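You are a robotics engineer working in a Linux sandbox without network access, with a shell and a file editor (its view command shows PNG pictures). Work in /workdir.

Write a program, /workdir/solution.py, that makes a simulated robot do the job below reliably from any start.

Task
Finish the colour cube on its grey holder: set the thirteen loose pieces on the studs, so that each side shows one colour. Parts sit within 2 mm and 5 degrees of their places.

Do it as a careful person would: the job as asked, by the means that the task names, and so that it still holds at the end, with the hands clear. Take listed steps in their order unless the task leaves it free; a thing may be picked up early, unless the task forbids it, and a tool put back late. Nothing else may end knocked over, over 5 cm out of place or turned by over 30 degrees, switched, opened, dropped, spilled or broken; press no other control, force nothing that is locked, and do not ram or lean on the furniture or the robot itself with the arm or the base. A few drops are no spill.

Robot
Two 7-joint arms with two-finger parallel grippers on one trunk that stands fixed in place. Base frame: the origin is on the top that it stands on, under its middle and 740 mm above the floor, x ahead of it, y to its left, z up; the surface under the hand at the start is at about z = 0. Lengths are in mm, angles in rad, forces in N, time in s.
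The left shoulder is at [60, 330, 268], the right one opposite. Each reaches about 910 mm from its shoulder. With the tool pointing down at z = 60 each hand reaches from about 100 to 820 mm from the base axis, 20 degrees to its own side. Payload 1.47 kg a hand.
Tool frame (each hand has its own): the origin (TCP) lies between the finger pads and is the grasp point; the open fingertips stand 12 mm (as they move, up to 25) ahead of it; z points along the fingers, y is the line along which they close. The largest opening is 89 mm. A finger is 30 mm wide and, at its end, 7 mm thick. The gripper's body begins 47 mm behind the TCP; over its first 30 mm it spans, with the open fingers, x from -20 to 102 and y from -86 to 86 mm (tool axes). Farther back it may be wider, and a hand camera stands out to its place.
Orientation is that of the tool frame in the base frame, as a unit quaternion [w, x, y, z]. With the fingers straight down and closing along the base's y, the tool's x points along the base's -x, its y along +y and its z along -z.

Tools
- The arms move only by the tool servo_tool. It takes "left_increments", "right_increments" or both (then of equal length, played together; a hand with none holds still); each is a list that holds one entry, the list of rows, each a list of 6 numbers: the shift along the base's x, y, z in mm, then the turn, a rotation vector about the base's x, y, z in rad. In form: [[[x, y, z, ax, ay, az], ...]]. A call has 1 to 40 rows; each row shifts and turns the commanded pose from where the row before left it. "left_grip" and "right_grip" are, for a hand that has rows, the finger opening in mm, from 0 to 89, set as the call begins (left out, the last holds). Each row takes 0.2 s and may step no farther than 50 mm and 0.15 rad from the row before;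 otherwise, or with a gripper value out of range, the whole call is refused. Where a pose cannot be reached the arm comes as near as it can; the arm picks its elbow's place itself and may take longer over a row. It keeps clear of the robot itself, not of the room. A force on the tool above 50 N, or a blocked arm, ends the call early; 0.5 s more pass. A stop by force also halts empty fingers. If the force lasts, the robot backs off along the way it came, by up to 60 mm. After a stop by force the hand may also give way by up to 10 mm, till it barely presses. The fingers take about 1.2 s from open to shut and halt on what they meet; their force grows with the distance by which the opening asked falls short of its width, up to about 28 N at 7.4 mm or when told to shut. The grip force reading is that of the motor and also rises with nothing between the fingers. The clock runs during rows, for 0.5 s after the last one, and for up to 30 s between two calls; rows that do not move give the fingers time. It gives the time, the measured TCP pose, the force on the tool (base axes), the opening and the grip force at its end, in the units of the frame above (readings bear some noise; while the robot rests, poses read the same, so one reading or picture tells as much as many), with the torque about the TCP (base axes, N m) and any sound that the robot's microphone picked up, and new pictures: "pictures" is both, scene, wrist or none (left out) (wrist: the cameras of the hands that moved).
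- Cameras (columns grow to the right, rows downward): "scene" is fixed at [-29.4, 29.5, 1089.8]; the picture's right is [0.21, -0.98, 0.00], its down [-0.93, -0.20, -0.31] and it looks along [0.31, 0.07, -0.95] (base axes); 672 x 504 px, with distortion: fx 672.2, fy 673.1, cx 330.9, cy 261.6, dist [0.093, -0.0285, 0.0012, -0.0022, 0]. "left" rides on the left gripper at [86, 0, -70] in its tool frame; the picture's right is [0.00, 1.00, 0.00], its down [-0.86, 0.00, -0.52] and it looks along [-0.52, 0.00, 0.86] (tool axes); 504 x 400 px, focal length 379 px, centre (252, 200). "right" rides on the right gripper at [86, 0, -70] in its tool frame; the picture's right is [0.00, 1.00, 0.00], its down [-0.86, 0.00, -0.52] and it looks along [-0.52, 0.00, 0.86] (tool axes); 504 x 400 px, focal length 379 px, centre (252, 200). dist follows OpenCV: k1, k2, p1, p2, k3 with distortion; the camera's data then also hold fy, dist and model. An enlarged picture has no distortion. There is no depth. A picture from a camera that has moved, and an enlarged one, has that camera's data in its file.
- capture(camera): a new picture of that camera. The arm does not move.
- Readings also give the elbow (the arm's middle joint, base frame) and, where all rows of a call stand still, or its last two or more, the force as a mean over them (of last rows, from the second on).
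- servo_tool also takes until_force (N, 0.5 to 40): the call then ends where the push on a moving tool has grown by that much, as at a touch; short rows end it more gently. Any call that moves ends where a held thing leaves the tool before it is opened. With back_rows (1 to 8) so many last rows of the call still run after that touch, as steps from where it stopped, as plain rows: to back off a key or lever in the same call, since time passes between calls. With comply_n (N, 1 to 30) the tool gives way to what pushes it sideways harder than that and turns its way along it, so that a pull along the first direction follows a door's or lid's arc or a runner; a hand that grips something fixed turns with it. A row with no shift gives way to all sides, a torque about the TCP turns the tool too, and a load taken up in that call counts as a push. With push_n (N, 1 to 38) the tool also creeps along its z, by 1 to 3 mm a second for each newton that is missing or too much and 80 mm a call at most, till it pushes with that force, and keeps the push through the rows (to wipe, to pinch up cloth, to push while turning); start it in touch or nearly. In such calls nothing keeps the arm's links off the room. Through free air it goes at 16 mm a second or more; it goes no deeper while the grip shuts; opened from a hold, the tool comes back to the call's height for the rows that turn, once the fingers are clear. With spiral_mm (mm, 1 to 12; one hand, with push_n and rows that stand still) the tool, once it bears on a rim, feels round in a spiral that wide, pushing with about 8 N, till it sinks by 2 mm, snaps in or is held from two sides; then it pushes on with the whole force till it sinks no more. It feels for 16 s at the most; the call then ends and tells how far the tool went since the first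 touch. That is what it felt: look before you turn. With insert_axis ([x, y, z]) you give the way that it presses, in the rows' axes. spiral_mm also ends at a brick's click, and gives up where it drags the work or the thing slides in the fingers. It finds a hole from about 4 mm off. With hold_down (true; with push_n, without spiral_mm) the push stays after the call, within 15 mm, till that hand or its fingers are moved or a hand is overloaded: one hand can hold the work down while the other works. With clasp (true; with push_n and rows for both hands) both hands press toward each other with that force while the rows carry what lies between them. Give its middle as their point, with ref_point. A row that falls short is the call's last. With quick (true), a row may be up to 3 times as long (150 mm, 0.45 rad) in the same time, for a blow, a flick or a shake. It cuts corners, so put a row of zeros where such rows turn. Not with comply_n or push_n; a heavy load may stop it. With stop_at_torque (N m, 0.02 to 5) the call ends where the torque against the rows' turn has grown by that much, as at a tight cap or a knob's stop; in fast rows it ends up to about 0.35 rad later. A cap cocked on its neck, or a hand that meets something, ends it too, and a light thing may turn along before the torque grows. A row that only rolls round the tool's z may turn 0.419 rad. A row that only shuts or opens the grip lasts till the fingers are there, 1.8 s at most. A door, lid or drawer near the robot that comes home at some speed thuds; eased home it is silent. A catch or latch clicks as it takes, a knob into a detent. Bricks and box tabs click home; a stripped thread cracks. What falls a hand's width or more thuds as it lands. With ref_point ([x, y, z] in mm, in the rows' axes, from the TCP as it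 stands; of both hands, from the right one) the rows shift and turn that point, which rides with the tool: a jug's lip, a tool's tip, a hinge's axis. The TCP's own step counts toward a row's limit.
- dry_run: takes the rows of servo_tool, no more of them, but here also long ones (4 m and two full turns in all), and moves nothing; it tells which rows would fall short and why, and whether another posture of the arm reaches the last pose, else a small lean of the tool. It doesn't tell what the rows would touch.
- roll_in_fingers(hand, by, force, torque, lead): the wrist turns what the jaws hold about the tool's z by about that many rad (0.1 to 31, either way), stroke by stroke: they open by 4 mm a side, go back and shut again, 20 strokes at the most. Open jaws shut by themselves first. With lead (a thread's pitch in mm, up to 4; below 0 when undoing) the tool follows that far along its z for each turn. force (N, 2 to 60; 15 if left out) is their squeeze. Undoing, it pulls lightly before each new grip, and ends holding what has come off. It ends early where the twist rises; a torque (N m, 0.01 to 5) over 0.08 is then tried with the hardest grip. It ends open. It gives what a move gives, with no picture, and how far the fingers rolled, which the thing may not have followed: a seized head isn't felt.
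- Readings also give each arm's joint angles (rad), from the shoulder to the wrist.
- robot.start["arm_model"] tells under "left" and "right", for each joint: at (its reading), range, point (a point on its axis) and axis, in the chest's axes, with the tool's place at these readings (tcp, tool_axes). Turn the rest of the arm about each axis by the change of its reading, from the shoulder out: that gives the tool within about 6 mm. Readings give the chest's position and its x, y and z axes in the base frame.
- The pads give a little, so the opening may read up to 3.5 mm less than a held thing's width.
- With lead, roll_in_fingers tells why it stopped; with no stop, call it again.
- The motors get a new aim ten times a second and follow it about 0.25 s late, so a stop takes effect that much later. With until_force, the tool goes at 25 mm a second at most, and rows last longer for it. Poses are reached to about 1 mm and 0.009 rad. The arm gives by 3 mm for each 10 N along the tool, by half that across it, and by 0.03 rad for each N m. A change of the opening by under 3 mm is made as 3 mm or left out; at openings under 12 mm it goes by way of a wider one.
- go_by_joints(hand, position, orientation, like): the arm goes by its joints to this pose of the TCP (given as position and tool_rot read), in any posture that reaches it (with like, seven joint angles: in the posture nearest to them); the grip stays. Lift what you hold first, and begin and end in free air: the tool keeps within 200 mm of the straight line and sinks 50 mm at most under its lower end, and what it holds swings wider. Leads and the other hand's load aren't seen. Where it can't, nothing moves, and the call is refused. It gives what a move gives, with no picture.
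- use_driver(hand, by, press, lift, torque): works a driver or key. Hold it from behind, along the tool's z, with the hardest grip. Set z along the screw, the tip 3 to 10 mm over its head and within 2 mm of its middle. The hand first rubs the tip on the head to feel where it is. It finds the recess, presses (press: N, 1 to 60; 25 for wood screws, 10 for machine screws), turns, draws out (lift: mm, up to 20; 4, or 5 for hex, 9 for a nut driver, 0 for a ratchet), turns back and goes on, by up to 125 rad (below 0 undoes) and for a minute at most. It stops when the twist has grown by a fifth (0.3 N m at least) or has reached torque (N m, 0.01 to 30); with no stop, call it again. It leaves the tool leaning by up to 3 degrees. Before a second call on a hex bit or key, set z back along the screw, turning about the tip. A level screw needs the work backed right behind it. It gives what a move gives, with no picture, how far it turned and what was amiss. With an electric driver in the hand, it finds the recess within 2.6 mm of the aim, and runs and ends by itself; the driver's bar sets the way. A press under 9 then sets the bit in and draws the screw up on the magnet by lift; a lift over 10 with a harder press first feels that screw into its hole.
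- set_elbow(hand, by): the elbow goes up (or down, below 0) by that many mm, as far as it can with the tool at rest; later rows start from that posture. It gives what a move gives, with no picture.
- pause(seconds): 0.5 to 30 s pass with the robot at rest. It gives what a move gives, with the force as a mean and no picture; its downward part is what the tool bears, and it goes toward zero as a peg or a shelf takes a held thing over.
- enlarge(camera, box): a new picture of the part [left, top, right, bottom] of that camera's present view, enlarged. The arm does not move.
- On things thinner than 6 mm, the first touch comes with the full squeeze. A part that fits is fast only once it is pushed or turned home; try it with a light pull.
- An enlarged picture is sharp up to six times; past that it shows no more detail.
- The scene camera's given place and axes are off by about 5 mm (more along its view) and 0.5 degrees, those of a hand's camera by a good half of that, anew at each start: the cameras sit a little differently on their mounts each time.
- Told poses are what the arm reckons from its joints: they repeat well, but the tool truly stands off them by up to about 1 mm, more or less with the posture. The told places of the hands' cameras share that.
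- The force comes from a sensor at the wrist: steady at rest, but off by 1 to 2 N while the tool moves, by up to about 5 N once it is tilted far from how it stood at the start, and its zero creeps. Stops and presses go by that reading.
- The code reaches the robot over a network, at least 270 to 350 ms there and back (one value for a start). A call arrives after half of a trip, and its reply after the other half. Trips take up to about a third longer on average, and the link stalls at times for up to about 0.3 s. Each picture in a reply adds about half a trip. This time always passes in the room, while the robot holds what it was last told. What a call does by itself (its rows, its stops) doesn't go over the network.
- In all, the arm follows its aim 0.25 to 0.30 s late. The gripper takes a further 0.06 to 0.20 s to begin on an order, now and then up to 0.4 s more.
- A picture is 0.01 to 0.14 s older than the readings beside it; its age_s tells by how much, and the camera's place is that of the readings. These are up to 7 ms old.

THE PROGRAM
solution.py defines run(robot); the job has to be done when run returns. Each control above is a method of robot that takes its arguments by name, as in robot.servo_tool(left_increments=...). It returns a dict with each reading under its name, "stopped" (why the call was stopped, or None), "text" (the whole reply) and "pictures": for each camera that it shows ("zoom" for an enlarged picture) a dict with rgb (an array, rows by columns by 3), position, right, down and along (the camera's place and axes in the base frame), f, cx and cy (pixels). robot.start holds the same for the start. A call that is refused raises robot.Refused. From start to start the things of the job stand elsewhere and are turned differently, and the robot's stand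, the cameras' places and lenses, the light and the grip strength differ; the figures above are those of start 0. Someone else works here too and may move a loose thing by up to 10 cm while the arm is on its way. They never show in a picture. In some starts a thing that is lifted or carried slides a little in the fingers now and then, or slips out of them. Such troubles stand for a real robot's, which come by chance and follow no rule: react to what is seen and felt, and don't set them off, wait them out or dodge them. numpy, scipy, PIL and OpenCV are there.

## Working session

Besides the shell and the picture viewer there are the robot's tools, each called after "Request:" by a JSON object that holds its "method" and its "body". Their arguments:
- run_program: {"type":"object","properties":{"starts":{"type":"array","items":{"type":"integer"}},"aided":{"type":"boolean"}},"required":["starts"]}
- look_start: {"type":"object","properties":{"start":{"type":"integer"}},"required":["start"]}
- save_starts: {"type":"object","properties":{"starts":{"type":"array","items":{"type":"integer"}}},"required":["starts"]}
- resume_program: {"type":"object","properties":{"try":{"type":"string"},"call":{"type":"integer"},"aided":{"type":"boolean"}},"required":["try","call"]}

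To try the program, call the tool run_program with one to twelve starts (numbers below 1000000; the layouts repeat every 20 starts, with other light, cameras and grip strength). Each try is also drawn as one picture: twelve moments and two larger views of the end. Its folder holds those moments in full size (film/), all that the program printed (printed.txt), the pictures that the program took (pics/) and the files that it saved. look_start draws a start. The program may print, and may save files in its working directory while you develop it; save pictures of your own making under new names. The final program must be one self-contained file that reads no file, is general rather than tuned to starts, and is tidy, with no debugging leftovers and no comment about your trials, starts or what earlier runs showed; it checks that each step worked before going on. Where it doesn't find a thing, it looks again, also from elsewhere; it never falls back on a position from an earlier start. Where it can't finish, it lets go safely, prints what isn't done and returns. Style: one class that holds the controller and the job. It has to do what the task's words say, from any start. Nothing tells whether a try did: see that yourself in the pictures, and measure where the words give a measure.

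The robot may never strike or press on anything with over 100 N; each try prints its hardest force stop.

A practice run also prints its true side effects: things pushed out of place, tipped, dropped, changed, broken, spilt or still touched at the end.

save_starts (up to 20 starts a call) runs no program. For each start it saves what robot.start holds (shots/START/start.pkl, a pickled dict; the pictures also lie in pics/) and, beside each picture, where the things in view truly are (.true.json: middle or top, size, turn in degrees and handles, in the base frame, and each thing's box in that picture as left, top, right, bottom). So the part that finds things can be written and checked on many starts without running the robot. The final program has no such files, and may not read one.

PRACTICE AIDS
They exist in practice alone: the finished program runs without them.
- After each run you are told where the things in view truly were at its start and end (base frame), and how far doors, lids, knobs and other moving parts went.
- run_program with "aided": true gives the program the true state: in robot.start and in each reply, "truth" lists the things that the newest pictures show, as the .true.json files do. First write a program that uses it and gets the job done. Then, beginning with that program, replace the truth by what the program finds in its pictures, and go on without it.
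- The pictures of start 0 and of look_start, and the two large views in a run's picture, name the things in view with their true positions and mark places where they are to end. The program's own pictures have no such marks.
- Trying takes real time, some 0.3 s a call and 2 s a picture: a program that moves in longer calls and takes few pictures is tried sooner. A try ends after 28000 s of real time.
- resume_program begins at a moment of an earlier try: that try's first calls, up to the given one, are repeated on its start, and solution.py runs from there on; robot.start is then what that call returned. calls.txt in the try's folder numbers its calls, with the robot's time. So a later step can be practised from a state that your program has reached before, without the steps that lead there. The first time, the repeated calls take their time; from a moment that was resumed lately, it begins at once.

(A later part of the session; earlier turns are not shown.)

```bash
cd /workdir && cat -n dev/core.py | sed -n 480,930p
```

```text
   480	        return self.state[f"{hand}_opening"]
   481	
   482	    def shoulder(self, hand):
   483	        return np.array(self.robot.start["arm_model"][hand]["point"][0], float)
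   484	
   485	    def wrist_offset(self, hand, pose):
   486	        return pose[:3] - WRIST * tool_axes(pose)[:, 2] - self.shoulder(hand)
   487	
   488	    def twist(self, hand, pose):
   489	        """The turn of the wrist; 0 with the camera on the far side from the shoulder."""
   490	        return wrap(pose[3] - heading(self.wrist_offset(hand, pose)) - np.pi)
   491	
   492	    def with_twist(self, hand, pose, twist):
   493	        return np.r_[pose[:3], heading(self.wrist_offset(hand, pose)) + np.pi + twist, pose[4]]
   494	
   495	    def strain(self, hand, pose):
   496	        """How awkward a pose is for an arm: 0 where it is easy, over 1 where it is hardly possible."""
   497	        reach = np.linalg.norm(self.wrist_offset(hand, pose)[:2])
   498	        return max(0.0, (280 - reach) / 85, (reach - 520) / 200, (abs(self.twist(hand, pose)) - MAX_TWIST) / 0.6 + 1)
   499	
   500	    def waypoints(self, hand, path, step, swing):
   501	        """Poses along a path, from the present one on, turning the way that keeps the wrist off its stop."""
   502	        path = [self.with_twist(hand, pose, self.twist(hand, pose)) for pose in [self.pose(hand), *path]]
   503	        poses = path[:1]
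   504	        for start, end in zip(path, path[1:]):
   505	            change = end - start
   506	            count = int(max(np.linalg.norm(change[:3]) / step, np.abs(change[3:]).sum() / swing)) + 1
   507	            poses += list(np.linspace(start, end, count + 1)[1:])
   508	        return poses
   509	
   510	    def rows(self, hand, path, step, swing):
   511	        poses = self.waypoints(hand, path, step, swing)[1:]
   512	        frames = [self.aim[hand]] + [(pose[:3], tool_axes(pose)) for pose in poses]
   513	        return [[*(end[0] - start[0]).tolist(), *turn_between(start[1], end[1]).tolist()]
   514	                for start, end in zip(frames, frames[1:])]
   515	
   516	    def joints(self, hand, angles):
   517	        """For these angles, a point on each joint's axis and then the TCP; and the joints' and the tool's axes."""
   518	        model = self.robot.start["arm_model"][hand]
   519	        points = np.array([*model["point"], model["tcp"]], float) + self.robot.start["chest position"]
   520	        axes = unit(np.array([*model["axis"], *model["tool_axes"]], float))
   521	        for k in reversed(range(7)):
   522	            joint = turn(*axes[k] * (angles[k] - model["at"][k]))
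   523	            points[k:], axes[k:] = points[k] + (points[k:] - points[k]) @ joint.T, axes[k:] @ joint.T
   524	        return points, axes
   525	
   526	    def jacobian(self, hand, angles):
   527	        points, axes = self.joints(hand, angles)
   528	        return np.c_[np.cross(axes[:7], points[7] - points[:7]), 200 * axes[:7]].T
   529	
   530	    def forecast(self, hand, path):
   531	        """The joint angles through which an arm follows a path."""
   532	        postures = [np.array(self.state[f"{hand}_joint angles"])]
   533	        for pose in self.waypoints(hand, path, 35, 0.14)[1:]:
   534	            points, axes = self.joints(hand, postures[-1])
   535	            error = np.r_[pose[:3] - points[7], 200 * turn_between(axes[7:].T, tool_axes(pose))]
   536	            postures.append(postures[-1] + np.linalg.lstsq(self.jacobian(hand, postures[-1]), error, rcond=1e-2)[0])
   537	        return np.array(postures)
   538	
   539	    def cramped(self, hand, angles):
   540	        """Whether a posture is one for which the arm may put its elbow elsewhere: folded, singular or far across."""
   541	        across = (self.joints(hand, angles)[0][4:, 1] * np.sign(self.shoulder(hand)[1])).min()
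   542	        return abs(angles[2]) > 1.85 or angles[3] > 2.98 or angles[5] < 0.36 or across < -130
   543	
   544	    def overhang(self, hand, postures, swivels=(0.0,)):
   545	        """How far the elbow, whose housing juts out to the left, goes beyond the table that was seen to be free."""
   546	        reaches = []
   547	        for angles, swivel in itertools.product(postures, swivels):
   548	            points, axes = self.joints(hand, angles)
   549	            spin = turn(*swivel * unit(points[4] - points[0]))
   550	            elbow, axis = points[0] + spin @ (points[3] - points[0]), spin @ axes[3]
   551	            reaches.append(elbow[1] + 150 * axis[1] + 50 * np.linalg.norm(axis[::2]))
   552	        wall = MAP[0, self.free[0].sum(0) > 10, 1].max(initial=self.shoulder("left")[1])
   553	        return max(0.0, max(reaches) - max(wall - 30, reaches[0] + 3))
   554	
   555	    def reachable(self, hand, path):
   556	        """Whether an arm can follow a path, clear of its joints' stops, of singular postures and of the wall."""
   557	        postures = self.forecast(hand, path)
   558	        low, high = np.array(self.robot.start["arm_model"][hand]["range"]).T
   559	        room = np.minimum(postures - low, high - postures)
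   560	        agility = np.array([np.linalg.svd(self.jacobian(hand, angles))[1][-1] for angles in postures])
   561	        if (room < np.minimum(0.08, room[0] - 0.01)).any() or agility.min() < min(18, agility[0] - 2):
   562	            return False
   563	        swivels = SWIVELS if any(self.cramped(hand, angles) for angles in postures) else SWIVELS[:1]
   564	        if self.overhang(hand, postures, swivels):
   565	            return False
   566	        rows = self.rows(hand, path, 150, 0.8)
   567	        return "fall short" not in self.robot.dry_run(**{f"{hand}_increments": [rows[:40]]})["text"]
   568	
   569	    def move(self, hand, path, grip=None, step=35, force=None):
   570	        """Follows a path, with `force` only until a touch. Tells whether it came to the end."""
   571	        rows = self.rows(hand, path, step, 0.14)
   572	        options = {f"{hand}_grip": grip, "until_force": force}
   573	        options = {name: value for name, value in options.items() if value is not None}
   574	        for first in range(0, len(rows), 40):
   575	            self.state = self.robot.servo_tool(**{f"{hand}_increments": [rows[first:first + 40]]}, **options)
   576	            if self.state["stopped"]:
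   577	                break
   578	        return self.arrived(hand, path[-1])
   579	
   580	    def arrived(self, hand, goal):
   581	        there = not self.state["stopped"] and np.linalg.norm(self.tool(hand)[0] - goal[:3]) < 4
   582	        self.aim[hand] = (goal[:3].copy(), tool_axes(goal)) if there else self.tool(hand)
   583	        return there
   584	
   585	    def grip(self, hand, opening):
   586	        self.state = self.robot.servo_tool(**{f"{hand}_increments": [[[0] * 6] * 4], f"{hand}_grip": opening})
   587	
   588	    def elbow_offset(self, hand, pose, elbow):
   589	        """How far the elbow stands to the left of the line from shoulder to wrist."""
   590	        return (elbow - self.shoulder(hand)) @ unit(np.cross(UP, self.wrist_offset(hand, pose)))
   591	
   592	    def posture(self, hand, pose, offset):
   593	        """Joint angles that reach a pose with the elbow up, at that offset."""
   594	        def misfit(angles):
   595	            points, axes = self.joints(hand, angles)
   596	            return np.r_[points[7] - pose[:3], 200 * turn_between(axes[7:].T, tool_axes(pose)),
   597	                         0.2 * (self.elbow_offset(hand, pose, points[3]) - offset), 5 * angles[2]]
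   598	
   599	        side = -np.sign(self.shoulder(hand)[1])
   600	        guess = [side * heading(self.wrist_offset(hand, pose)), 0, 0, 2, 0, 1, -side * self.twist(hand, pose)]
   601	        return least_squares(misfit, guess).x
   602	
   603	    def swing(self, hand, goal, slack=0):
   604	        """Goes by the joints to a pose high above the table, into the most upright posture that spares the wall."""
   605	        if self.pose(hand)[2] < SWING_HEIGHT - 5 and not self.move(hand, [at_height(self.pose(hand), SWING_HEIGHT)]):
   606	            self.move(hand, [at_height(shifted(self.pose(hand), [100, 0, 0]), SWING_HEIGHT)])
   607	        x, y, z, w = Rotation.from_matrix(tool_axes(goal)).as_quat().tolist()
   608	        postures = [self.posture(hand, goal, offset) for offset in (0, -50, -95)]
   609	        risks = [self.overhang(hand, np.linspace(self.state[f"{hand}_joint angles"], end, 12)) for end in postures]
   610	        for best in np.argsort(risks, kind="stable")[:2]:
   611	            if risks[best] <= slack:
   612	                with suppress(self.robot.Refused):
   613	                    self.state = self.robot.go_by_joints(hand=hand, position=goal[:3].tolist(),
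   614	                                                         orientation=[w, x, y, z], like=postures[best].tolist())
   615	                    return self.arrived(hand, goal)
   616	        return False
   617	
   618	    def route(self, hand, goal, hold):
   619	        """A straight way to a pose, each stretch high enough to clear all below; with a piece at `hold`, no higher."""
   620	        room, ladder = self.room_map(), np.arange(TRAVEL_HEIGHT if hold is None else CARRY_HEIGHT, SWING_HEIGHT, 10)
   621	
   622	        def safe_height(pose):
   623	            clear = (z for z in ladder if self.clearance(hand, at_height(pose, z), room, hold=hold) > 12)
   624	            return next(clear, SWING_HEIGHT)
   625	
   626	        poses = self.waypoints(hand, [at_height(goal, self.pose(hand)[2])], 30, 0.27)
   627	        return [*map(at_height, poses, maximum_filter1d([*map(safe_height, poses)], 3)), goal]
   628	
   629	    def travel(self, hand, goal, grip=None, then=(), hold=None):
   630	        """Goes to a pose over everything on the table, provided that the poses `then` can be reached from it."""
   631	        self.use(hand)
   632	        path = self.route(hand, goal, hold)
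   633	        astray = hold is None and abs(self.elbow_offset(hand, self.pose(hand), self.state[f"{hand}_elbow"])) > 110
   634	        if astray or not self.reachable(hand, [*path, *then]):
   635	            path = [goal]
   636	            slack = 0 if hold is None else 25
   637	            if not (self.swing(hand, at_height(goal, SWING_HEIGHT), slack) and self.reachable(hand, [*path, *then])):
   638	                return False
   639	        return self.move(hand, path, grip, 40 if hold is None else 32)
   640	
   641	    def park(self, hand):
   642	        rest = np.r_[self.shoulder(hand)[:2] + [300, 0], 360, np.pi, 0]
   643	        aside = np.r_[self.shoulder(hand)[:2] * [1, 0.6] + [400, 0], 360, np.pi, 0]
   644	        if not (self.swing(hand, rest) or self.swing(hand, aside, 45) and self.swing(hand, rest, 45)):
   645	            raise RuntimeError(f"the {hand} arm does not reach its rest")
   646	
   647	    def use(self, hand):
   648	        """Gives one arm the room to work."""
   649	        if self.active not in (None, hand):
   650	            self.park(self.active)
   651	        self.active = hand
   652	
   653	    # Cameras
   654	
   655	    def nominal_lens(self, hand):
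   656	        picture = self.robot.start["pictures"][hand]
   657	        position, axes = self.tool(hand)
   658	        return SimpleNamespace(eye=(picture["position"] - position) @ axes,
   659	                               axes=axes.T @ np.array([picture["right"], picture["down"], picture["along"]]).T,
   660	                               f=picture["f"], centre=np.array([picture["cx"], picture["cy"]]) - 0.5,
   661	                               size=np.array(picture["rgb"].shape[1::-1]))
   662	
   663	    def camera(self, hand, position, axes):
   664	        """A hand's camera for a given place and axes of its tool."""
   665	        lens = self.lens[hand]
   666	        return SimpleNamespace(eye=position + axes @ lens.eye, axes=axes @ lens.axes,
   667	                               f=lens.f, centre=lens.centre, size=lens.size)
   668	
   669	    def picture(self, hand, point=None, extent=0.0):
   670	        """A new view; with a point, enlarged to `extent` mm round it."""
   671	        view = self.camera(hand, *self.tool(hand))
   672	        if point is None:
   673	            picture = self.robot.capture(camera=hand)["pictures"][hand]
   674	        else:
   675	            size = view.size * np.clip(extent * pixels_per_mm(view, point) / view.size[1], 1 / 6, 0.9)
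   676	            corner = np.clip(project(view, point) - size / 2, 0, view.size - size)
   677	            picture = self.robot.enlarge(camera=hand, box=np.r_[corner, corner + size].astype(int).tolist())
   678	            picture = picture["pictures"]["zoom"]
   679	        view.rgb = picture["rgb"].astype(np.float32)
   680	        view.smooth = cv2.GaussianBlur(view.rgb, (0, 0), 0.8)
   681	        view.f, view.centre = picture["f"], np.array([picture["cx"], picture["cy"]]) - 0.5
   682	        view.size = np.array(view.rgb.shape[1::-1])
   683	        return view
   684	
   685	    def fingers(self, hand):
   686	        return hand_boxes(*self.tool(hand), self.opening(hand))[:6]
   687	
   688	    def cube_boxes(self, hand, without=None):
   689	        """The holder, the pieces on it and their bare studs."""
   690	        origin, axes = self.cube[hand]
   691	        boxes = [(origin, axes, np.array([HOLDER, HOLDER, DECK]))]
   692	        for x, y, layer in set(self.built) - {without}:
   693	            centre = cell_centre(origin, axes, (x, y, layer))
   694	            boxes.append((centre, axes, HALF + 0.4))
   695	            if layer < 2 and (x, y, layer + 1) not in [*self.built, without]:
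   696	                boxes.append((centre + HALF[2] * UP, axes, np.array([4.5, 4.5, STUD])))
   697	        return boxes
   698	
   699	    def on_holder(self, hand, centre):
   700	        """Whether a piece that lay on the table here would have to overlap the holder or its ears."""
   701	        origin, axes = self.cube[hand]
   702	        boxes = [(origin, axes, np.array(half)) for half in ([HOLDER, HOLDER, 99], [HALF[0], EAR, 99])]
   703	        return box_distance(centre[None], boxes)[0] < 7
   704	
   705	    def overview(self, hand):
   706	        """A view, what hides parts of it, and where it shows no wood. Notes the room above the wood as free."""
   707	        view, screens = self.picture(hand), self.fingers(hand) + (self.cube_boxes(hand) if hand in self.cube else [])
   708	        thing = off_table(view)
   709	        for free, points in zip(self.free, (MAP, MAP + 30 * UP)):
   710	            free |= visible(view, points, screens) & (sample(thing, project(view, points)) < 0.2)
   711	        return view, screens, thing
   712	
   713	    def palette(self):
   714	        """The colours of the four sides, of the top, and of a blank face."""
   715	        return np.array([np.median(seen, 0) if seen else np.zeros(3) for seen in self.colours + [[]]])
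   716	
   717	    # The cube
   718	
   719	    def find_cube(self):
   720	        """The rough place and axes of the holder."""
   721	        for hand, x, y in (("right", 400, -30), ("left", 400, 150), ("right", 400, -200), ("right", 520, -30)):
   722	            self.use(hand)
   723	            if not self.swing(hand, np.array([x, y, 400, np.pi, 0])):
   724	                continue
   725	            view, screens, _ = self.overview(hand)
   726	
   727	            def model(origin, axes):
   728	                deck = body_edges(view.eye, origin + DECK / 2 * UP, axes, half=np.array([HOLDER, HOLDER, DECK / 2]))
   729	                return np.concatenate([cube_edges(view, GIVEN, screens, origin, axes), deck, deck, deck])
   730	
   731	            yaws = [turn(z=yaw) for yaw in np.radians(np.arange(-45, 45, 3))]
   732	            matches = [search(view, model, point - DECK * UP, yaws, grid(24, 1.5), 0.9)
   733	                       for point in islands(view, screens, DECK, 50, (85, 100))[:3]]
   734	            if matches:
   735	                _, origin, axes = max(matches, key=lambda match: match[0])
   736	                support, origin, axes = refine(view, model, origin, axes, np.array([5, 5, 0.1, 1e-3, 1e-3, 0.1]))
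   737	                if support > 0.35:
   738	                    return origin, axes
   739	        raise RuntimeError("the holder was not found")
   740	
   741	    def calibrate(self, hand, origin, axes):
   742	        """Looks at the cube from all sides, to learn its place, its colours and how the camera sits on this hand."""
   743	        self.cube[hand] = origin, axes
   744	        centre = origin + 50 * UP
   745	        nominal, sightings, poses = self.lens[hand], [], []
   746	        for sides, height, back in (((0, 1, 2, 3), 135, 60), ((1, 3), 260, 100),
   747	                                    ((0.5, 1.5, 2.5, 3.5), 145, 90), ((0, 2), 260, 100)):
   748	            ring = [self.side_pose(hand, side, height, back) for side in sides]
   749	            poses += sorted(ring, key=lambda pose: self.twist(hand, pose))
   750	        for pose in poses:
   751	            if len(sightings) == 6 or not self.travel(hand, pose):
   752	                continue
   753	            view, screens = self.picture(hand, centre, 125), self.fingers(hand)
   754	
   755	            def model(place, attitude):
   756	                return cube_edges(view, GIVEN, screens, place, attitude)
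   757	
   758	            _, place, attitude = search(view, model, self.cube[hand][0], [self.cube[hand][1]], grid(11, 1.0), 0.7)
   759	            support, place, attitude = refine(view, model, place, attitude, np.array([4, 4, 4, 0.005, 0.005, 0.05]))
   760	            if support < 0.4:
   761	                continue
   762	            edges = model(place, attitude)
   763	            found, normal, good = find_edges(view, edges, 0.8)
   764	            sightings.append((self.tool(hand), view, (edges[good, 0] - place) @ attitude, found[good], normal[good]))
   765	            self.adjust(hand, nominal, origin, axes, sightings)
   766	            for side in range(4):
   767	                if pose[2] < 140 or not self.colours[side]:
   768	                    self.note_colour(view, place, attitude, side, screens)
   769	        if len(sightings) < 3:
   770	            raise RuntimeError(f"the {hand} camera does not make out the cube")
   771	
   772	    def note_colour(self, view, origin, axes, side, screens):
   773	        """Notes the colour of those stickers of one side of the cube that show well."""
   774	        for cell in GIVEN:
   775	            centre = cell_centre(origin, axes, cell)
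   776	            if side in stickers_of(cell) and face_quality(view, centre, axes)[side] > 0.4:
   777	                colour = face_colour(view, centre, axes, side, screens)
   778	                self.colours[side] += [] if colour is None else [colour]
   779	
   780	    def adjust(self, hand, nominal, origin, axes, sightings):
   781	        """Fits the camera's mount and the cube's place to all sightings; each may be off a little by itself."""
   782	        def unpack(x):
   783	            lens = SimpleNamespace(**{**vars(nominal), "eye": nominal.eye + 3 * x[:3],
   784	                                      "axes": turn(*0.006 * x[3:6]) @ nominal.axes})
   785	            return lens, origin + [10 * x[6], 10 * x[7], 0], turn(z=0.05 * x[8]) @ axes
   786	
   787	        def misfit(x):
   788	            lens, place, attitude = unpack(x)
   789	            errors = [x]
   790	            for ((position, tool), view, local, found, normal), slack in zip(sightings, x[9:].reshape(-1, 3)):
   791	                camera = SimpleNamespace(eye=position + tool @ lens.eye + 0.3 * slack, axes=tool @ lens.axes,
   792	                                         f=view.f, centre=view.centre)
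   793	                error = ((project(camera, local @ attitude.T + place) - found) * normal).sum(1)
   794	                errors.append(tempered(error / 0.7))
   795	            return np.concatenate(errors)
   796	
   797	        lens, place, attitude = unpack(least_squares(misfit, np.zeros(9 + 3 * len(sightings))).x)
   798	        self.lens[hand], self.cube[hand] = lens, (place, attitude)
   799	
   800	    # The loose pieces
   801	
   802	    def wanted(self):
   803	        return [cell for cell in ORDER if cell not in self.built]
   804	
   805	    def add_piece(self, centre, axes, perched=False):
   806	        self.pieces.append(SimpleNamespace(centre=centre, axes=axes, perched=perched, trust=0, colours=[],
   807	                                           wish=np.ones(5) * (not perched), tipped_cost=1 if self.lost else 8,
   808	                                           cell=None, attitude=np.eye(3), studded=False))
   809	        return self.pieces[-1]
   810	
   811	    def add_perched(self, centre, axes, trust):
   812	        """Notes a piece that doesn't lie flat on the table; if it is low, it is taken to rest on its stud."""
   813	        rivals = [piece for piece in self.pieces if np.linalg.norm(piece.centre - centre) < 20]
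   814	        if all(piece.trust <= trust for piece in rivals):
   815	            for piece in rivals:
   816	                self.forget(piece)
   817	            axes = axes @ nearest_cube_turn(axes.T) @ turn(x=np.pi * (centre[2] < 23))
   818	            self.add_piece(centre, axes, perched=True).trust = trust
   819	
   820	    def forget(self, piece):
   821	        self.pieces = [other for other in self.pieces if other is not piece]
   822	
   823	    def expect_near(self, point, spread):
   824	        """Notes that a piece is missing and probably lies about here."""
   825	        near = np.exp(-0.5 * (apart(MAP[COARSE], point) / spread) ** 2)
   826	        wide = np.exp(-0.5 * (apart(MAP[COARSE], point) / 300) ** 2)
   827	        self.chance += 0.8 * near / near.sum() + 0.2 * wide / wide.sum()
   828	        for viewpoint in self.viewpoints:
   829	            viewpoint.novelty = 1.0
   830	
   831	    def examine(self, hand, centre):
   832	        """Takes a close look at the piece near `centre` and notes what it shows. Gives the piece, or None."""
   833	        view, screens = self.picture(hand, centre, 66), self.fingers(hand) + self.cube_boxes(hand)
   834	        support, score, centre, axes = fit_loose_piece(view, centre, screens)
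   835	        if self.lost and 0.15 < support < 0.75:
   836	            tilted = fit_loose_piece(view, centre, screens, (0.3, 0.52, 0.72))
   837	            if tilted[0] > 0.9:
   838	                self.add_perched(*tilted[2:], trust=2)
   839	                return None
   840	        if score < 0.2 or support < 0.6 or self.on_holder(hand, centre):
   841	            if self.lost:
   842	                self.note_perched(hand, view)
   843	            return None
   844	        self.pieces = [other for other in self.pieces if not (other.perched and apart(other.centre, centre) < 12)]
   845	        piece = min(self.pieces, key=lambda other: apart(other.centre, centre), default=None)
   846	        if piece is not None and apart(piece.centre, centre) < 20:
   847	            axes = axes @ nearest_cube_turn(axes.T @ piece.axes)
   848	            if apart(piece.centre, centre) > 12 or np.linalg.norm(turn_between(piece.axes, axes)) > 0.2:
   849	                self.forget(piece)
   850	                piece = None
   851	        else:
   852	            piece = None
   853	        if piece is None:
   854	            piece = self.add_piece(centre, axes)
   855	        piece.centre, piece.axes, piece.trust = centre, axes, min(piece.trust + support, 2)
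   856	        self.free |= apart(MAP, centre) < 30
   857	        screens += [(other.centre, other.axes, HALF + 1) for other in self.pieces if other is not piece]
   858	        for face, quality in enumerate(face_quality(view, centre, axes)):
   859	            colour = face_colour(view, centre, axes, face, screens) if quality > 0.2 else None
   860	            if colour is not None:
   861	                piece.colours.append((face, colour, quality))
   862	                if face == TOP and np.linalg.norm(colour) > 0.4 and len(self.colours[TOP]) < 9:
   863	                    self.colours[TOP].append(colour)
   864	        return piece
   865	
   866	    def confirm(self, hand, piece, spread=100):
   867	        """Whether a close look finds a piece where it was noted; if not, it counts as missing."""
   868	        if self.examine(hand, piece.centre) is piece:
   869	            return True
   870	        self.forget(piece)
   871	        self.expect_near(piece.centre, spread)
   872	        return False
   873	
   874	    def observe(self, hand):
   875	        """Takes in the table from where the hand is: bare wood, pieces gone, new pieces and unread faces."""
   876	        view, screens, thing = self.overview(hand)
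   877	        self.chance[self.covered(view, screens)] *= 0.15
   878	        for piece in self.pieces:
   879	            points = piece.centre + grid(8, 4)
   880	            if visible(view, points, screens).all() and sample(thing, project(view, points)).mean() < 0.15:
   881	                piece.trust = 0
   882	            elif self.shows(view, piece.centre, screens):
   883	                quality = face_quality(view, piece.centre, piece.axes)
   884	                if piece.cell is None and quality @ piece.wish > 0.15 and self.examine(hand, piece.centre) is None:
   885	                    piece.trust -= 0.8
   886	                piece.wish *= 1 - 0.8 * quality
   887	            if piece.trust <= 0:
   888	                self.forget(piece)
   889	                self.expect_near(piece.centre, 100)
   890	        for point in islands(view, screens, HALF[2], 13, (24, 34)):
   891	            known = any(apart(point, piece.centre) < 22 for piece in self.pieces)
   892	            if not known and self.shows(view, point, screens) and not self.on_holder(hand, point):
   893	                support, score, centre, _ = fit_loose_piece(view, point, screens)
   894	                piece = self.examine(hand, centre) if score > 0.17 and support > (0.15 if self.lost else 0.3) else None
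   895	                if piece is not None:
   896	                    piece.wish *= 1 - 0.8 * face_quality(view, piece.centre, piece.axes)
   897	        self.identify()
   898	
   899	    @staticmethod
   900	    def shows(view, centre, screens):
   901	        """Whether a whole piece at `centre` is in plain view, and from steeply enough above."""
   902	        inside = visible(view, centre + grid(9, 9, np.eye(3)), screens, 9 * pixels_per_mm(view, centre))
   903	        return unit(view.eye - centre)[2] > 0.55 and inside.all()
   904	
   905	    @staticmethod
   906	    def covered(view, screens):
   907	        points = MAP[COARSE] + HALF[2] * UP
   908	        return visible(view, points, screens, 30) & (unit(view.eye - points)[..., 2] > 0.6)
   909	
   910	    def identify(self):
   911	        """Matches the pieces to the open cells. A piece keeps cell None unless every other reading is clearly worse."""
   912	        cells, palette = self.wanted(), self.palette()
   913	        layout_costs = []
   914	        for piece in self.pieces:
   915	            piece.cell = None
   916	            costs, weights = np.zeros((6, 6)), np.zeros((6, 1))
   917	            for face, colour, quality in piece.colours:
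   918	                costs[face] += quality * colour_costs(colour, palette)
   919	                weights[face] += quality
   920	            costs = (costs - costs.min(1, keepdims=True)) / np.maximum(weights, 1)
   921	            layout_costs.append([costs[range(6), labels].sum(1) + piece.tipped_cost * (attitudes[:, 2, 2] < 1)
   922	                                 for attitudes, labels in map(self.layouts.get, cells)])
   923	        if not (self.pieces and cells):
   924	            return
   925	        table = np.array([[costs.min() for costs in row] for row in layout_costs])
   926	        match = linear_sum_assignment(table)
   927	        for row, column in zip(*match):
   928	            piece, cell, costs = self.pieces[row], cells[column], layout_costs[row][column]
   929	            piece.attitude, piece.studded = self.layouts[cell][0][costs.argmin()], cell[2] == 1
   930	            without = table.copy()
```

```bash
cd /workdir && cat -n dev/core.py | sed -n 930,1380p
```

```text
   930	            without = table.copy()
   931	            without[row, column] = np.sort(costs)[1]
   932	            margin = without[linear_sum_assignment(without)].sum() - table[match].sum()
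   933	            if costs.min() < 8 and margin > 5 and not piece.perched:
   934	                piece.cell = cell
   935	
   936	    def piece_for(self, cell):
   937	        return next((piece for piece in self.pieces if piece.cell == cell), None)
   938	
   939	    def plan_viewpoints(self):
   940	        """Poses from which a hand can look down on the table round the cube, and what each of them covers."""
   941	        for hand in HANDS:
   942	            origin = self.cube[hand][0]
   943	            cube = (origin + 50 * UP, np.eye(3), np.full(3, 42))
   944	            for offset, yaw in itertools.product(grid(480, 80), np.arange(8) * QUARTER / 2):
   945	                pose = np.r_[(origin + offset)[:2], SURVEY_HEIGHT, yaw, 0]
   946	                own_side = pose[1] * np.sign(self.shoulder(hand)[1]) > -100
   947	                over_work = offset[0] < 250 and abs(offset[1]) < 450 and pose[0] > 170
   948	                if own_side and over_work and self.strain(hand, pose) < 0.5:
   949	                    view = self.camera(hand, pose[:3], tool_axes(pose))
   950	                    covers = self.covered(view, hand_boxes(pose[:3], tool_axes(pose), WIDE)[:6] + [cube])
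   951	                    self.viewpoints.append(SimpleNamespace(hand=hand, pose=pose, view=view, covers=covers, novelty=1.0))
   952	
   953	    def worth(self, viewpoint):
   954	        """What a look from here promises, for the way that it takes."""
   955	        worth = self.chance[viewpoint.covers].sum() * (1.0 if len(self.pieces) < len(self.wanted()) else 0.03)
   956	        for piece in self.pieces:
   957	            nearest = np.unravel_index(apart(MAP[COARSE], piece.centre).argmin(), self.chance.shape)
   958	            if piece.cell is None and viewpoint.covers[nearest]:
   959	                worth += 0.3 * face_quality(viewpoint.view, piece.centre, piece.axes) @ piece.wish
   960	        effort = 1 + 0.4 * (viewpoint.hand != self.active) + apart(viewpoint.pose, self.pose(viewpoint.hand)) / 1500
   961	        return viewpoint.novelty * worth / effort
   962	
   963	    def survey(self):
   964	        """Looks round until every open cell has its piece, or no view promises anything more."""
   965	        self.identify()
   966	        for _ in range(20):
   967	            if all(map(self.piece_for, self.wanted())) or any(piece.perched for piece in self.pieces):
   968	                return
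   969	            best = max(self.viewpoints, key=self.worth)
   970	            if self.worth(best) < 0.01:
   971	                return
   972	            self.use(best.hand)
   973	            if self.swing(best.hand, best.pose):
   974	                if self.opening(best.hand) < WIDE - 5:
   975	                    self.grip(best.hand, WIDE)
   976	                self.observe(best.hand)
   977	            best.novelty = 0.0
   978	
   979	    # Handling
   980	
   981	    def room_map(self):
   982	        """For each map point, how far it lies outside (or, below 0, inside) whatever is not known as bare table."""
   983	        taken = cv2.morphologyEx((~self.free.all(0)).astype(np.uint8), cv2.MORPH_OPEN, np.ones((7, 7), np.uint8))
   984	        outside, inside = (cv2.distanceTransform(mask, cv2.DIST_L2, 3) for mask in (1 - taken, taken))
   985	        return (outside - inside) * MAP_STEP
   986	
   987	    def clearance(self, hand, pose, room, piece=None, hold=None):
   988	        """The least gap between the hand, with what it has at `hold`, and anything but this piece."""
   989	        tool = tool_axes(pose)
   990	        load = [] if hold is None else [(pose[:3] + tool @ hold, tool, HALF)]
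   991	        points = box_points(hand_boxes(pose[:3], tool, READY) + load)
   992	        gap = (sample(room, (points - MAP[0, 0])[:, 1::-1] / MAP_STEP) + 0.4 * points[:, 2]).min()
   993	        others = [(other.centre, other.axes, HALF + [0, 0, 4]) for other in self.pieces if other is not piece]
   994	        for box in self.cube_boxes(hand) + others:
   995	            near = np.abs(points - box[0]).max(1) < np.linalg.norm(box[2]) + 15
   996	            gap = box_distance(points[near], [box]).min(initial=gap)
   997	        return min(gap, points[:, 2].min(), 15)
   998	
   999	    @staticmethod
  1000	    def holding_pose(centre, yaw, lean, hold):
  1001	        """The pose in which a piece that sits at `hold` in the tool's frame is at `centre`."""
  1002	        pose = np.r_[centre, yaw, lean]
  1003	        return shifted(pose, -tool_axes(pose) @ hold)
  1004	
  1005	    def setting_grasps(self, hand, piece, axes):
  1006	        """The grasps by the rim in which a hand can set an upright piece on its stud."""
  1007	        cell = piece.cell
  1008	        for face in stickers_of(cell) if cell[2] == 1 else range(4):
  1009	            inward = 0 if cell[0] and cell[1] else -4 * FACES[face] @ cell
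  1010	            hold = np.array([inward, 0, TIP - GRIP_DEPTH + HALF[2]])
  1011	            pose = self.holding_pose(piece.centre, heading(-axes @ FACES[face]), 0, hold)
  1012	            goal = self.over_seat(hand, cell, face, hold)
  1013	            if self.strain(hand, goal) < 1:
  1014	                cost = (0.9 * self.finger_meets_neighbour(cell, face) + 0.4 * (face not in stickers_of(cell))
  1015	                        + 2 * self.strain(hand, goal) + 0.15 * abs(self.twist(hand, goal) - self.twist(hand, pose)))
  1016	                yield SimpleNamespace(cost=cost, hand=hand, pose=pose, hold=hold, face=face, leans=None, skew=0)
  1017	
  1018	    def moving_grasps(self, hand, piece, axes):
  1019	        """The grasps in which a hand can lay a piece down elsewhere; best are those that roll it toward upright."""
  1020	        top = axes[:, 2]
  1021	        for face, leans, (rank, hold), skew in itertools.product(range(6), LEANS, enumerate(HOLDS), (0, -0.3, 0.3)):
  1022	            normal = axes @ FACES[face]
  1023	            across = np.cross(normal, UP)
  1024	            roll = QUARTER * round((leans[1] - leans[0]) / QUARTER)
  1025	            gain = (turn(*across * roll) @ top - top)[2]
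  1026	            useful = gain > 0.5 and hold[0] <= 0 if roll else not (piece.studded and abs(across @ top) > 0.6)
  1027	            if useful and abs(normal[2]) < 0.72 and np.abs(unit(across) @ axes).max() > 0.85:
  1028	                cost = 20 - 10 * gain + abs(leans[0]) - 3 * abs(leans[1] - leans[0]) + 0.5 * rank + 3 * abs(skew)
  1029	                pose = self.holding_pose(piece.centre, heading(-normal) + skew, leans[0], hold)
  1030	                yield SimpleNamespace(cost=cost, hand=hand, pose=pose, hold=hold, face=face, leans=leans, skew=skew)
  1031	
  1032	    def ways(self, piece):
  1033	        """Grasps that have room, best first: those that set the piece on its stud, then those that only move it."""
  1034	        axes = piece.axes @ piece.attitude
  1035	        room, grasps, ways = self.room_map(), [], {}
  1036	        for hand in HANDS:
  1037	            grasps += self.moving_grasps(hand, piece, axes)
  1038	            if piece.cell is not None and axes[2, 2] > 0.9:
  1039	                grasps += self.setting_grasps(hand, piece, axes)
  1040	        for way in grasps:
  1041	            way.key, way.strain = (piece.cell, way.hand, way.face, way.leans), self.strain(way.hand, way.pose)
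  1042	            own, other = (apart(way.pose, self.shoulder(way.hand) * [1, side, 1]) for side in (1, -1))
  1043	            way.cost += (2 * way.strain + own / 500 + max(0, 200 - other) / 25 + 0.5 * (way.hand != self.active)
  1044	                         + 3 * self.tried[way.key])
  1045	        for way in sorted(grasps, key=lambda way: way.cost):
  1046	            if way.strain < 1 and way.key not in ways and len(ways) < 16:
  1047	                gap = self.clearance(way.hand, way.pose, room, piece)
  1048	                if gap > 1.5:
  1049	                    way.cost += 4 / gap
  1050	                    ways[way.key] = way
  1051	        return sorted(ways.values(), key=lambda way: way.cost)
  1052	
  1053	    def over_seat(self, hand, cell, face, hold):
  1054	        """The pose in which a piece hangs over its cell, clear of all studs, with this face toward the camera."""
  1055	        origin, axes = self.cube[hand]
  1056	        centre = cell_centre(origin, axes, cell) + axes @ [2 * cell[0], 2 * cell[1], PITCH + STUD + 5]
  1057	        return self.holding_pose(centre, heading(-axes @ FACES[face]), 0, hold)
  1058	
  1059	    def finger_meets_neighbour(self, cell, face):
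  1060	        across = FACES[(face + 1) % 4].astype(int)
  1061	        return tuple(cell + across) in self.built or tuple(cell - across) in self.built
  1062	
  1063	    def pick(self, piece, way):
  1064	        """Takes a piece. Gives None where the arm can't get there, else whether the piece is in the hand."""
  1065	        hand, pose = way.hand, way.pose
  1066	        back = -45 * tool_axes(pose)[:, 2]
  1067	        if not self.travel(hand, shifted(pose, back), READY, then=[pose]):
  1068	            return None
  1069	        cell, axes = piece.cell, piece.axes
  1070	        if not (piece.perched or self.confirm(hand, piece)):
  1071	            return False
  1072	        self.identify()
  1073	        if piece.cell != cell:
  1074	            return False
  1075	        pose = self.holding_pose(piece.centre, pose[3] + turn_between(axes, piece.axes)[2], pose[4], way.hold)
  1076	        if self.move(hand, [shifted(pose, back / 2)]) and self.move(hand, [pose], step=5, force=5):
  1077	            self.grip(hand, SQUEEZE)
  1078	            if self.holds(hand):
  1079	                self.forget(piece)
  1080	                self.grasp = way
  1081	                way.piece, way.axes = piece, tool_axes(pose).T @ turn(z=way.skew) @ piece.axes
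  1082	                return True
  1083	            self.grip(hand, READY)
  1084	        self.tried[way.key] += 2
  1085	        self.move(hand, [shifted(pose, back)])
  1086	        if piece.perched:
  1087	            self.forget(piece)
  1088	        else:
  1089	            self.confirm(hand, piece)
  1090	        return False
  1091	
  1092	    def holds(self, hand):
  1093	        return 21 < self.opening(hand) < 27
  1094	
  1095	    def lose(self, hand):
  1096	        """Notes that the piece has left the hand about here."""
  1097	        self.lost = True
  1098	        self.expect_near(self.tool(hand)[0], 70)
  1099	        self.move(hand, [at_height(self.pose(hand), max(TRAVEL_HEIGHT, self.pose(hand)[2]))])
  1100	
  1101	    def laying_poses(self, way):
  1102	        """Poses in which the piece in the hand touches down on a free part of the table, handiest first."""
  1103	        hand, (taken, laid) = way.hand, way.leans or (0, 0)
  1104	        room, origin = self.room_map(), self.cube[hand][0]
  1105	        spots = MAP[COARSE].reshape(-1, 3) + HALF[2] * (np.cos(laid - taken) + abs(np.sin(laid - taken))) * UP
  1106	        free = np.min([room[COARSE].ravel(), apart(spots, origin) - 75,
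  1107	                       *(3 * (apart(spots, self.shoulder(other)) - 265) for other in HANDS),
  1108	                       *(apart(spots, piece.centre) - 17 for piece in self.pieces)], 0)
  1109	        handy = origin + [0, 170 * np.sign(self.shoulder(hand)[1]), 0]
  1110	        for spot in spots[np.argsort(apart(spots, handy) / 6 - np.minimum(free, 70))[:30]]:
  1111	            for twist in (0, 0.7, -0.7, 1.4, -1.4, 2.1, -2.1):
  1112	                pose = self.holding_pose(spot, heading(spot - self.shoulder(hand)) + np.pi + twist, laid, way.hold)
  1113	                if self.strain(hand, pose) < 0.8 and self.clearance(hand, pose, room) > 2:
  1114	                    yield pose
  1115	
  1116	    def set_down(self, way):
  1117	        """Lays the piece in the hand on the table, or back where it was. Tells whether it was held to the end."""
  1118	        hand = way.hand
  1119	        for pose in [*itertools.islice(self.laying_poses(way), 12), way.pose]:
  1120	            if self.holds(hand) and self.travel(hand, shifted(pose, 20 * UP), then=[pose], hold=way.hold):
  1121	                self.move(hand, [shifted(pose, -6 * UP)], step=1.5, force=3)
  1122	                if self.holds(hand):
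  1123	                    spot = self.tool(hand)[0] + tool_axes(pose) @ way.hold
  1124	                    self.grip(hand, READY)
  1125	                    self.move(hand, [shifted(self.pose(hand), -45 * tool_axes(pose)[:, 2])], step=10)
  1126	                    self.note_laid(way, pose, np.r_[spot[:2], HALF[2]])
  1127	                    return True
  1128	        if self.holds(hand):
  1129	            raise RuntimeError("the arm finds no way to lay its piece down")
  1130	        return False
  1131	
  1132	    def note_laid(self, way, pose, spot):
  1133	        """Looks at a piece that was just laid down; if it lies as expected, the colours seen before still count."""
  1134	        piece = self.add_piece(spot, turn(z=pose[3]))
  1135	        roll = nearest_cube_turn(piece.axes.T @ tool_axes(pose) @ way.axes)
  1136	        faces = (FACES @ roll.T @ FACES.T).argmax(1)
  1137	        piece.colours = [(faces[face], colour, 0.7 * quality) for face, colour, quality in way.piece.colours]
  1138	        self.confirm(way.hand, piece, 30)
  1139	
  1140	    def look_in_hand(self, hand, cell, face, hold, tilt):
  1141	        """Where the piece sits in the tool's frame and how far it is tipped there, given where it was last.
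  1142	
  1143	        Gives None where it isn't made out or doesn't show the colours that it should.
  1144	        """
  1145	        position, tool = self.tool(hand)
  1146	        view, screens, palette = self.picture(hand, position + tool @ hold, 46), self.fingers(hand), self.palette()
  1147	
  1148	        def model(centre, axes):
  1149	            return clear_edges(view, sticker_edges(view.eye, centre, axes, stickers_of(cell), palette), screens)
  1150	
  1151	        upright = tool @ np.array([FACES[face], np.cross(-UP, FACES[face]), -UP])
  1152	        for tilts, shifts in (([tilt], grid(5, 0.5, tool.T[2:])), (np.arange(-6, 7) / 20, grid(7, 0.5, tool.T[::2]))):
  1153	            attitudes = [turn(*tool[:, 1] * angle) @ upright for angle in tilts]
  1154	            _, centre, axes = search(view, model, position + tool @ hold, attitudes, shifts, 0.4)
  1155	            support, centre, axes = refine(view, model, centre, axes, np.array([1, 0.7, 1.5, 0.01, 0.03, 0.01]), tool)
  1156	            if support > 0.75 and self.colours_match(view, centre, axes, cell, screens):
  1157	                return (centre - position) @ tool, turn_between(upright, axes) @ tool[:, 1]
  1158	        return None
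  1159	
  1160	    def colours_match(self, view, centre, axes, cell, screens):
  1161	        """Whether no side sticker in view has clearly another colour than the piece for this cell should show."""
  1162	        quality = face_quality(view, centre, axes)
  1163	        for face in set(stickers_of(cell)) - {TOP}:
  1164	            colour = face_colour(view, centre, axes, face, screens) if quality[face] > 0.3 else None
  1165	            if colour is not None:
  1166	                costs = colour_costs(colour, self.palette()[:BLANK])
  1167	                if costs[face] > costs.min() + 4:
  1168	                    return False
  1169	        return True
  1170	
  1171	    def lower(self, cell, way, hold, tilt):
  1172	        """Brings the piece down onto its stud from above, looking at it on the way. Tells whether it may be let go."""
  1173	        hand, (origin, axes) = way.hand, self.cube[way.hand]
  1174	        seat, yaw = cell_centre(origin, axes, cell), heading(-axes @ FACES[way.face])
  1175	        aside, ready = 2.0 * axes @ [cell[0], cell[1], 0], seat + (STUD + 3) * UP
  1176	
  1177	        def go(centre, **options):
  1178	            return self.move(hand, [self.holding_pose(centre, yaw, -tilt * (abs(tilt) > 0.075), hold)], **options)
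  1179	
  1180	        if not (go(seat + aside + (PITCH + 5) * UP, step=10) and go(ready + aside, step=3, force=3)):
  1181	            return False
  1182	        go(ready, step=1)
  1183	        grasp = self.look_in_hand(hand, cell, way.face, hold, tilt) if self.holds(hand) else None
  1184	        if grasp is None or abs(grasp[0][0] - hold[0]) > 1.2 or abs(grasp[1] - tilt) > 0.08:
  1185	            return False
  1186	        position, tool = self.tool(hand)
  1187	        error = (ready - position - tool @ hold) * [1, 1, 0]
  1188	        if np.linalg.norm(error) > 1:
  1189	            self.move(hand, [shifted(self.pose(hand), 0.5 * error)])
  1190	        self.move(hand, [shifted(self.pose(hand), -(STUD + 4) * UP)], step=1, force=3)
  1191	        position, tool = self.tool(hand)
  1192	        short, depth = (position + tool @ grasp[0] - seat)[2], TIP + HALF[2] - grasp[0][2]
  1193	        allowed = max(depth, STUD) + 2 if self.finger_meets_neighbour(cell, way.face) else STUD - 0.5
  1194	        return self.holds(hand) and short < allowed
  1195	
  1196	    def place(self, cell, way):
  1197	        """Carries the piece in the hand to its cell and lets it go on the stud. Tells whether it got so far."""
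  1198	        hand, above = way.hand, self.over_seat(way.hand, cell, way.face, way.hold)
  1199	        if not self.travel(hand, above, then=[shifted(above, -40 * UP)], hold=way.hold):
  1200	            return False
  1201	        grasp = way.hold, 0.0
  1202	        for _ in range(3):
  1203	            grasp = self.look_in_hand(hand, cell, way.face, *grasp) if self.holds(hand) else None
  1204	            if grasp is None or np.abs(grasp[0] - way.hold).max() > 4.5 or abs(grasp[1]) > 0.15:
  1205	                return False
  1206	            if self.lower(cell, way, *grasp):
  1207	                self.grip(hand, LET_GO)
  1208	                self.move(hand, [shifted(self.pose(hand), 15 * UP)], step=5)
  1209	                return True
  1210	            self.move(hand, [at_height(self.pose(hand), above[2])], step=5)
  1211	        return False
  1212	
  1213	    def locate_cube(self, hand, view):
  1214	        """The cube's place and axes as this view shows them."""
  1215	        def model(origin, axes):
  1216	            return cube_edges(view, self.built, self.fingers(hand), origin, axes)
  1217	
  1218	        support, *found = refine(view, model, *self.cube[hand], np.array([1.5, 1.5, 0.7, 0.002, 0.002, 0.01]))
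  1219	        return found if support > 0.4 else self.cube[hand]
  1220	
  1221	    def seated(self, hand, view, cube, cell):
  1222	        """Whether a view shows the piece of this cell in its place, with the right colours outward."""
  1223	        seat, palette = cell_centre(*cube, cell), self.palette()
  1224	        screens = self.fingers(hand) + self.cube_boxes(hand, cell)
  1225	
  1226	        def model(centre, axes):
  1227	            return clear_edges(view, sticker_edges(view.eye, centre, axes, stickers_of(cell), palette), screens)
  1228	
  1229	        support, centre, axes = refine(view, model, seat, cube[1], np.array([1, 1, 0.7, 0.02, 0.02, 0.05]))
  1230	        in_place = np.linalg.norm(centre - seat) < 3 and np.linalg.norm(turn_between(cube[1], axes)) < 0.085
  1231	        return support > 0.7 and in_place and self.colours_match(view, centre, axes, cell, screens)
  1232	
  1233	    def check(self, hand, cell):
  1234	        """Looks at a cell from outside and tells whether its piece is home."""
  1235	        origin, axes = self.cube[hand]
  1236	        seat = cell_centre(origin, axes, cell)
  1237	        pose = np.r_[seat[:2], TRAVEL_HEIGHT, heading(-axes @ cell) if any(cell[:2]) else self.pose(hand)[3], 0]
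  1238	        pose = self.with_twist(hand, pose, np.clip(self.twist(hand, pose), 0.3 - MAX_TWIST, MAX_TWIST - 0.3))
  1239	        pose = shifted(pose, 40 * tool_axes(pose)[:, 0])
  1240	        self.move(hand, [at_height(self.pose(hand), TRAVEL_HEIGHT)], WIDE)
  1241	        self.travel(hand, pose)
  1242	        view = self.picture(hand, seat, 90)
  1243	        return self.seated(hand, view, self.locate_cube(hand, view), cell)
  1244	
  1245	    def side_pose(self, hand, side, height, back):
  1246	        """A pose from which the camera looks down at one side of the cube or, between two sides, at a corner."""
  1247	        origin, axes = self.cube[hand]
  1248	        out = axes @ turn(z=side * QUARTER)[:, 0]
  1249	        return np.r_[(origin + back * out)[:2], height, heading(-out), 0]
  1250	
  1251	    def inspect(self, cells, height=165):
  1252	        """Looks at the cube from all sides, noting pieces that lie on it. Gives those of the cells that are right."""
  1253	        right = set()
  1254	        for side in range(4):
  1255	            poses = {hand: self.side_pose(hand, side, height, 80) for hand in HANDS}
  1256	            for hand in sorted(HANDS, key=lambda hand: self.strain(hand, poses[hand]) + 0.7 * (hand != self.active)):
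  1257	                if self.strain(hand, poses[hand]) < 1 and self.travel(hand, poses[hand], WIDE):
  1258	                    view = self.picture(hand, self.cube[hand][0] + 55 * UP, 170)
  1259	                    cube = self.locate_cube(hand, view)
  1260	                    right.update(cell for cell in cells if (side in stickers_of(cell) or not any(cell[:2]))
  1261	                                 and self.seated(hand, view, cube, cell))
  1262	                    self.note_perched(hand, view, right)
  1263	                    break
  1264	        return right
  1265	
  1266	    def note_perched(self, hand, view, seated=()):
  1267	        """Finds by their stickers the loose pieces that lie on the cube or its holder."""
  1268	        origin, axes = self.cube[hand]
  1269	        screens, bearers = self.fingers(hand), self.cube_boxes(hand)
  1270	        known = [(cell_centre(origin, axes, cell), axes, HALF) for cell in [*self.built, *seated]]
  1271	        self.pieces = [piece for piece in self.pieces if box_distance(piece.centre[None], known)[0] > 0]
  1272	        known += [(piece.centre, piece.axes, HALF) for piece in self.pieces if not piece.perched]
  1273	
  1274	        def model(centre, attitude):
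  1275	            edges = [body_edges(view.eye, centre, attitude, ANY_CONTRAST),
  1276	                     sticker_edges(view.eye, centre, attitude, [TOP])]
  1277	            return clear_edges(view, np.concatenate(edges), screens)
  1278	
  1279	        for sticker, attitudes in sticker_poses(view):
  1280	            if blocked(view.eye, sticker[None], known, 1.01)[0] or box_distance(sticker[None], bearers)[0] > 45:
  1281	                continue
  1282	            fits = [refine(view, model, sticker - HALF[2] * attitude[:, 2], attitude, np.repeat([3, 0.12], 3))
  1283	                    for attitude in attitudes]
  1284	            support, centre, attitude = max(fits, key=lambda fit: fit[0])
  1285	            colour = face_colour(view, centre, attitude, TOP, screens)
  1286	            coloured = colour is not None and colour_costs(colour, self.palette()).argmin() != BLANK
  1287	            borne = centre[2] > HALF[2] + 1.5 and box_distance(centre[None], bearers)[0] < 23
  1288	            if support > 0.7 and coloured and borne and box_distance(centre[None], bearers + known)[0] > 2:
  1289	                self.add_perched(centre, attitude, support)
  1290	
  1291	    def handle(self, piece):
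  1292	        """Sets a piece on its stud or, where that can't be done from where it lies, lays it down better.
  1293	
  1294	        Tells whether there was any way to get at it.
  1295	        """
  1296	        cell = piece.cell
  1297	        for way in self.ways(piece)[:12]:
  1298	            self.tried[way.key] += 1
  1299	            taken = self.pick(piece, way)
  1300	            if taken and way.leans is None and self.place(cell, way):
  1301	                if self.check(way.hand, cell):
  1302	                    self.built.append(cell)
  1303	                else:
  1304	                    self.lose(way.hand)
  1305	            elif taken and not (self.holds(way.hand) and self.set_down(way)):
  1306	                self.lose(way.hand)
  1307	            if taken is not None:
  1308	                return True
  1309	        return False
  1310	
  1311	    def advance(self, cell):
  1312	        """Takes one step toward filling a cell. A piece that is hemmed in has its neighbour moved, or less margin."""
  1313	        self.survey()
  1314	        if self.lost and sum(not piece.perched for piece in self.pieces) < len(self.wanted()):
  1315	            self.built += self.inspect([cell])
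  1316	            self.identify()
  1317	            if cell in self.built:
  1318	                return
  1319	        perched = [piece for piece in self.pieces if piece.perched]
  1320	        piece = perched[0] if perched else self.piece_for(cell) or self.piece_for(None)
  1321	        if piece is None:
  1322	            self.lost = True
  1323	            self.expect_near(self.cube[self.active][0], 250)
  1324	        elif not self.handle(piece):
  1325	            near = min(self.pieces, key=lambda other: apart(other.centre, piece.centre) + 99 * (other is piece))
  1326	            near.cell = None
  1327	            if near is piece or apart(near.centre, piece.centre) > 55 or not self.handle(near):
  1328	                self.forget(piece)
  1329	                self.expect_near(piece.centre, 30)
  1330	                self.free |= apart(MAP, piece.centre) < 38
  1331	
  1332	    def prepare(self):
  1333	        """Learns where the side wall and the cube are, and how the cameras sit."""
  1334	        self.move("left", [np.r_[self.pose("left")[:3], QUARTER, 0]])
  1335	        self.overview("left")
  1336	        for hand in HANDS:
  1337	            self.park(hand)
  1338	        origin, axes = self.find_cube()
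  1339	        self.free |= apart(MAP, origin) < 120
  1340	        for hand in reversed(HANDS):
  1341	            self.calibrate(hand, origin, axes)
  1342	        if not all(self.colours[:TOP]):
  1343	            raise RuntimeError("a side of the cube could not be seen")
  1344	        area = (apart(MAP[COARSE], origin) < 450) & (np.abs(MAP[COARSE][..., 0] - origin[0]) < 220)
  1345	        self.chance = len(ORDER) * area / area.sum()
  1346	        self.plan_viewpoints()
  1347	
  1348	    def build(self):
  1349	        """Fills the cells layer by layer, and once more those that the last look round doesn't bear out."""
  1350	        self.prepare()
  1351	        for _ in range(3):
  1352	            for cell in self.wanted():
  1353	                for _ in range(9):
  1354	                    if cell not in self.built and cell[2] == self.wanted()[0][2]:
  1355	                        self.advance(cell)
  1356	            placed = [cell for cell in ORDER if cell in self.built]
  1357	            right = self.inspect(placed)
  1358	            right |= {cell for cell in placed if cell not in right and self.check(self.active, cell)}
  1359	            self.built = GIVEN + list(right)
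  1360	            if not self.wanted():
  1361	                return
  1362	            self.lost = True
  1363	
  1364	    def withdraw(self):
  1365	        """Lays down what a hand still holds and takes the hands clear."""
  1366	        if self.grasp is not None and self.holds(self.grasp.hand):
  1367	            with suppress(RuntimeError, self.robot.Refused):
  1368	                self.set_down(self.grasp)
  1369	        if self.active is not None:
  1370	            with suppress(RuntimeError, self.robot.Refused):
  1371	                self.park(self.active)
  1372	
  1373	    def run(self):
  1374	        try:
  1375	            self.build()
  1376	        except Exception as error:
  1377	            print(f"Stopped early: {error}.")
  1378	        self.withdraw()
  1379	        print(f"Not done: the cells (x, y, layer) {self.wanted()}." if self.wanted() else "The cube is finished.")
  1380	
```

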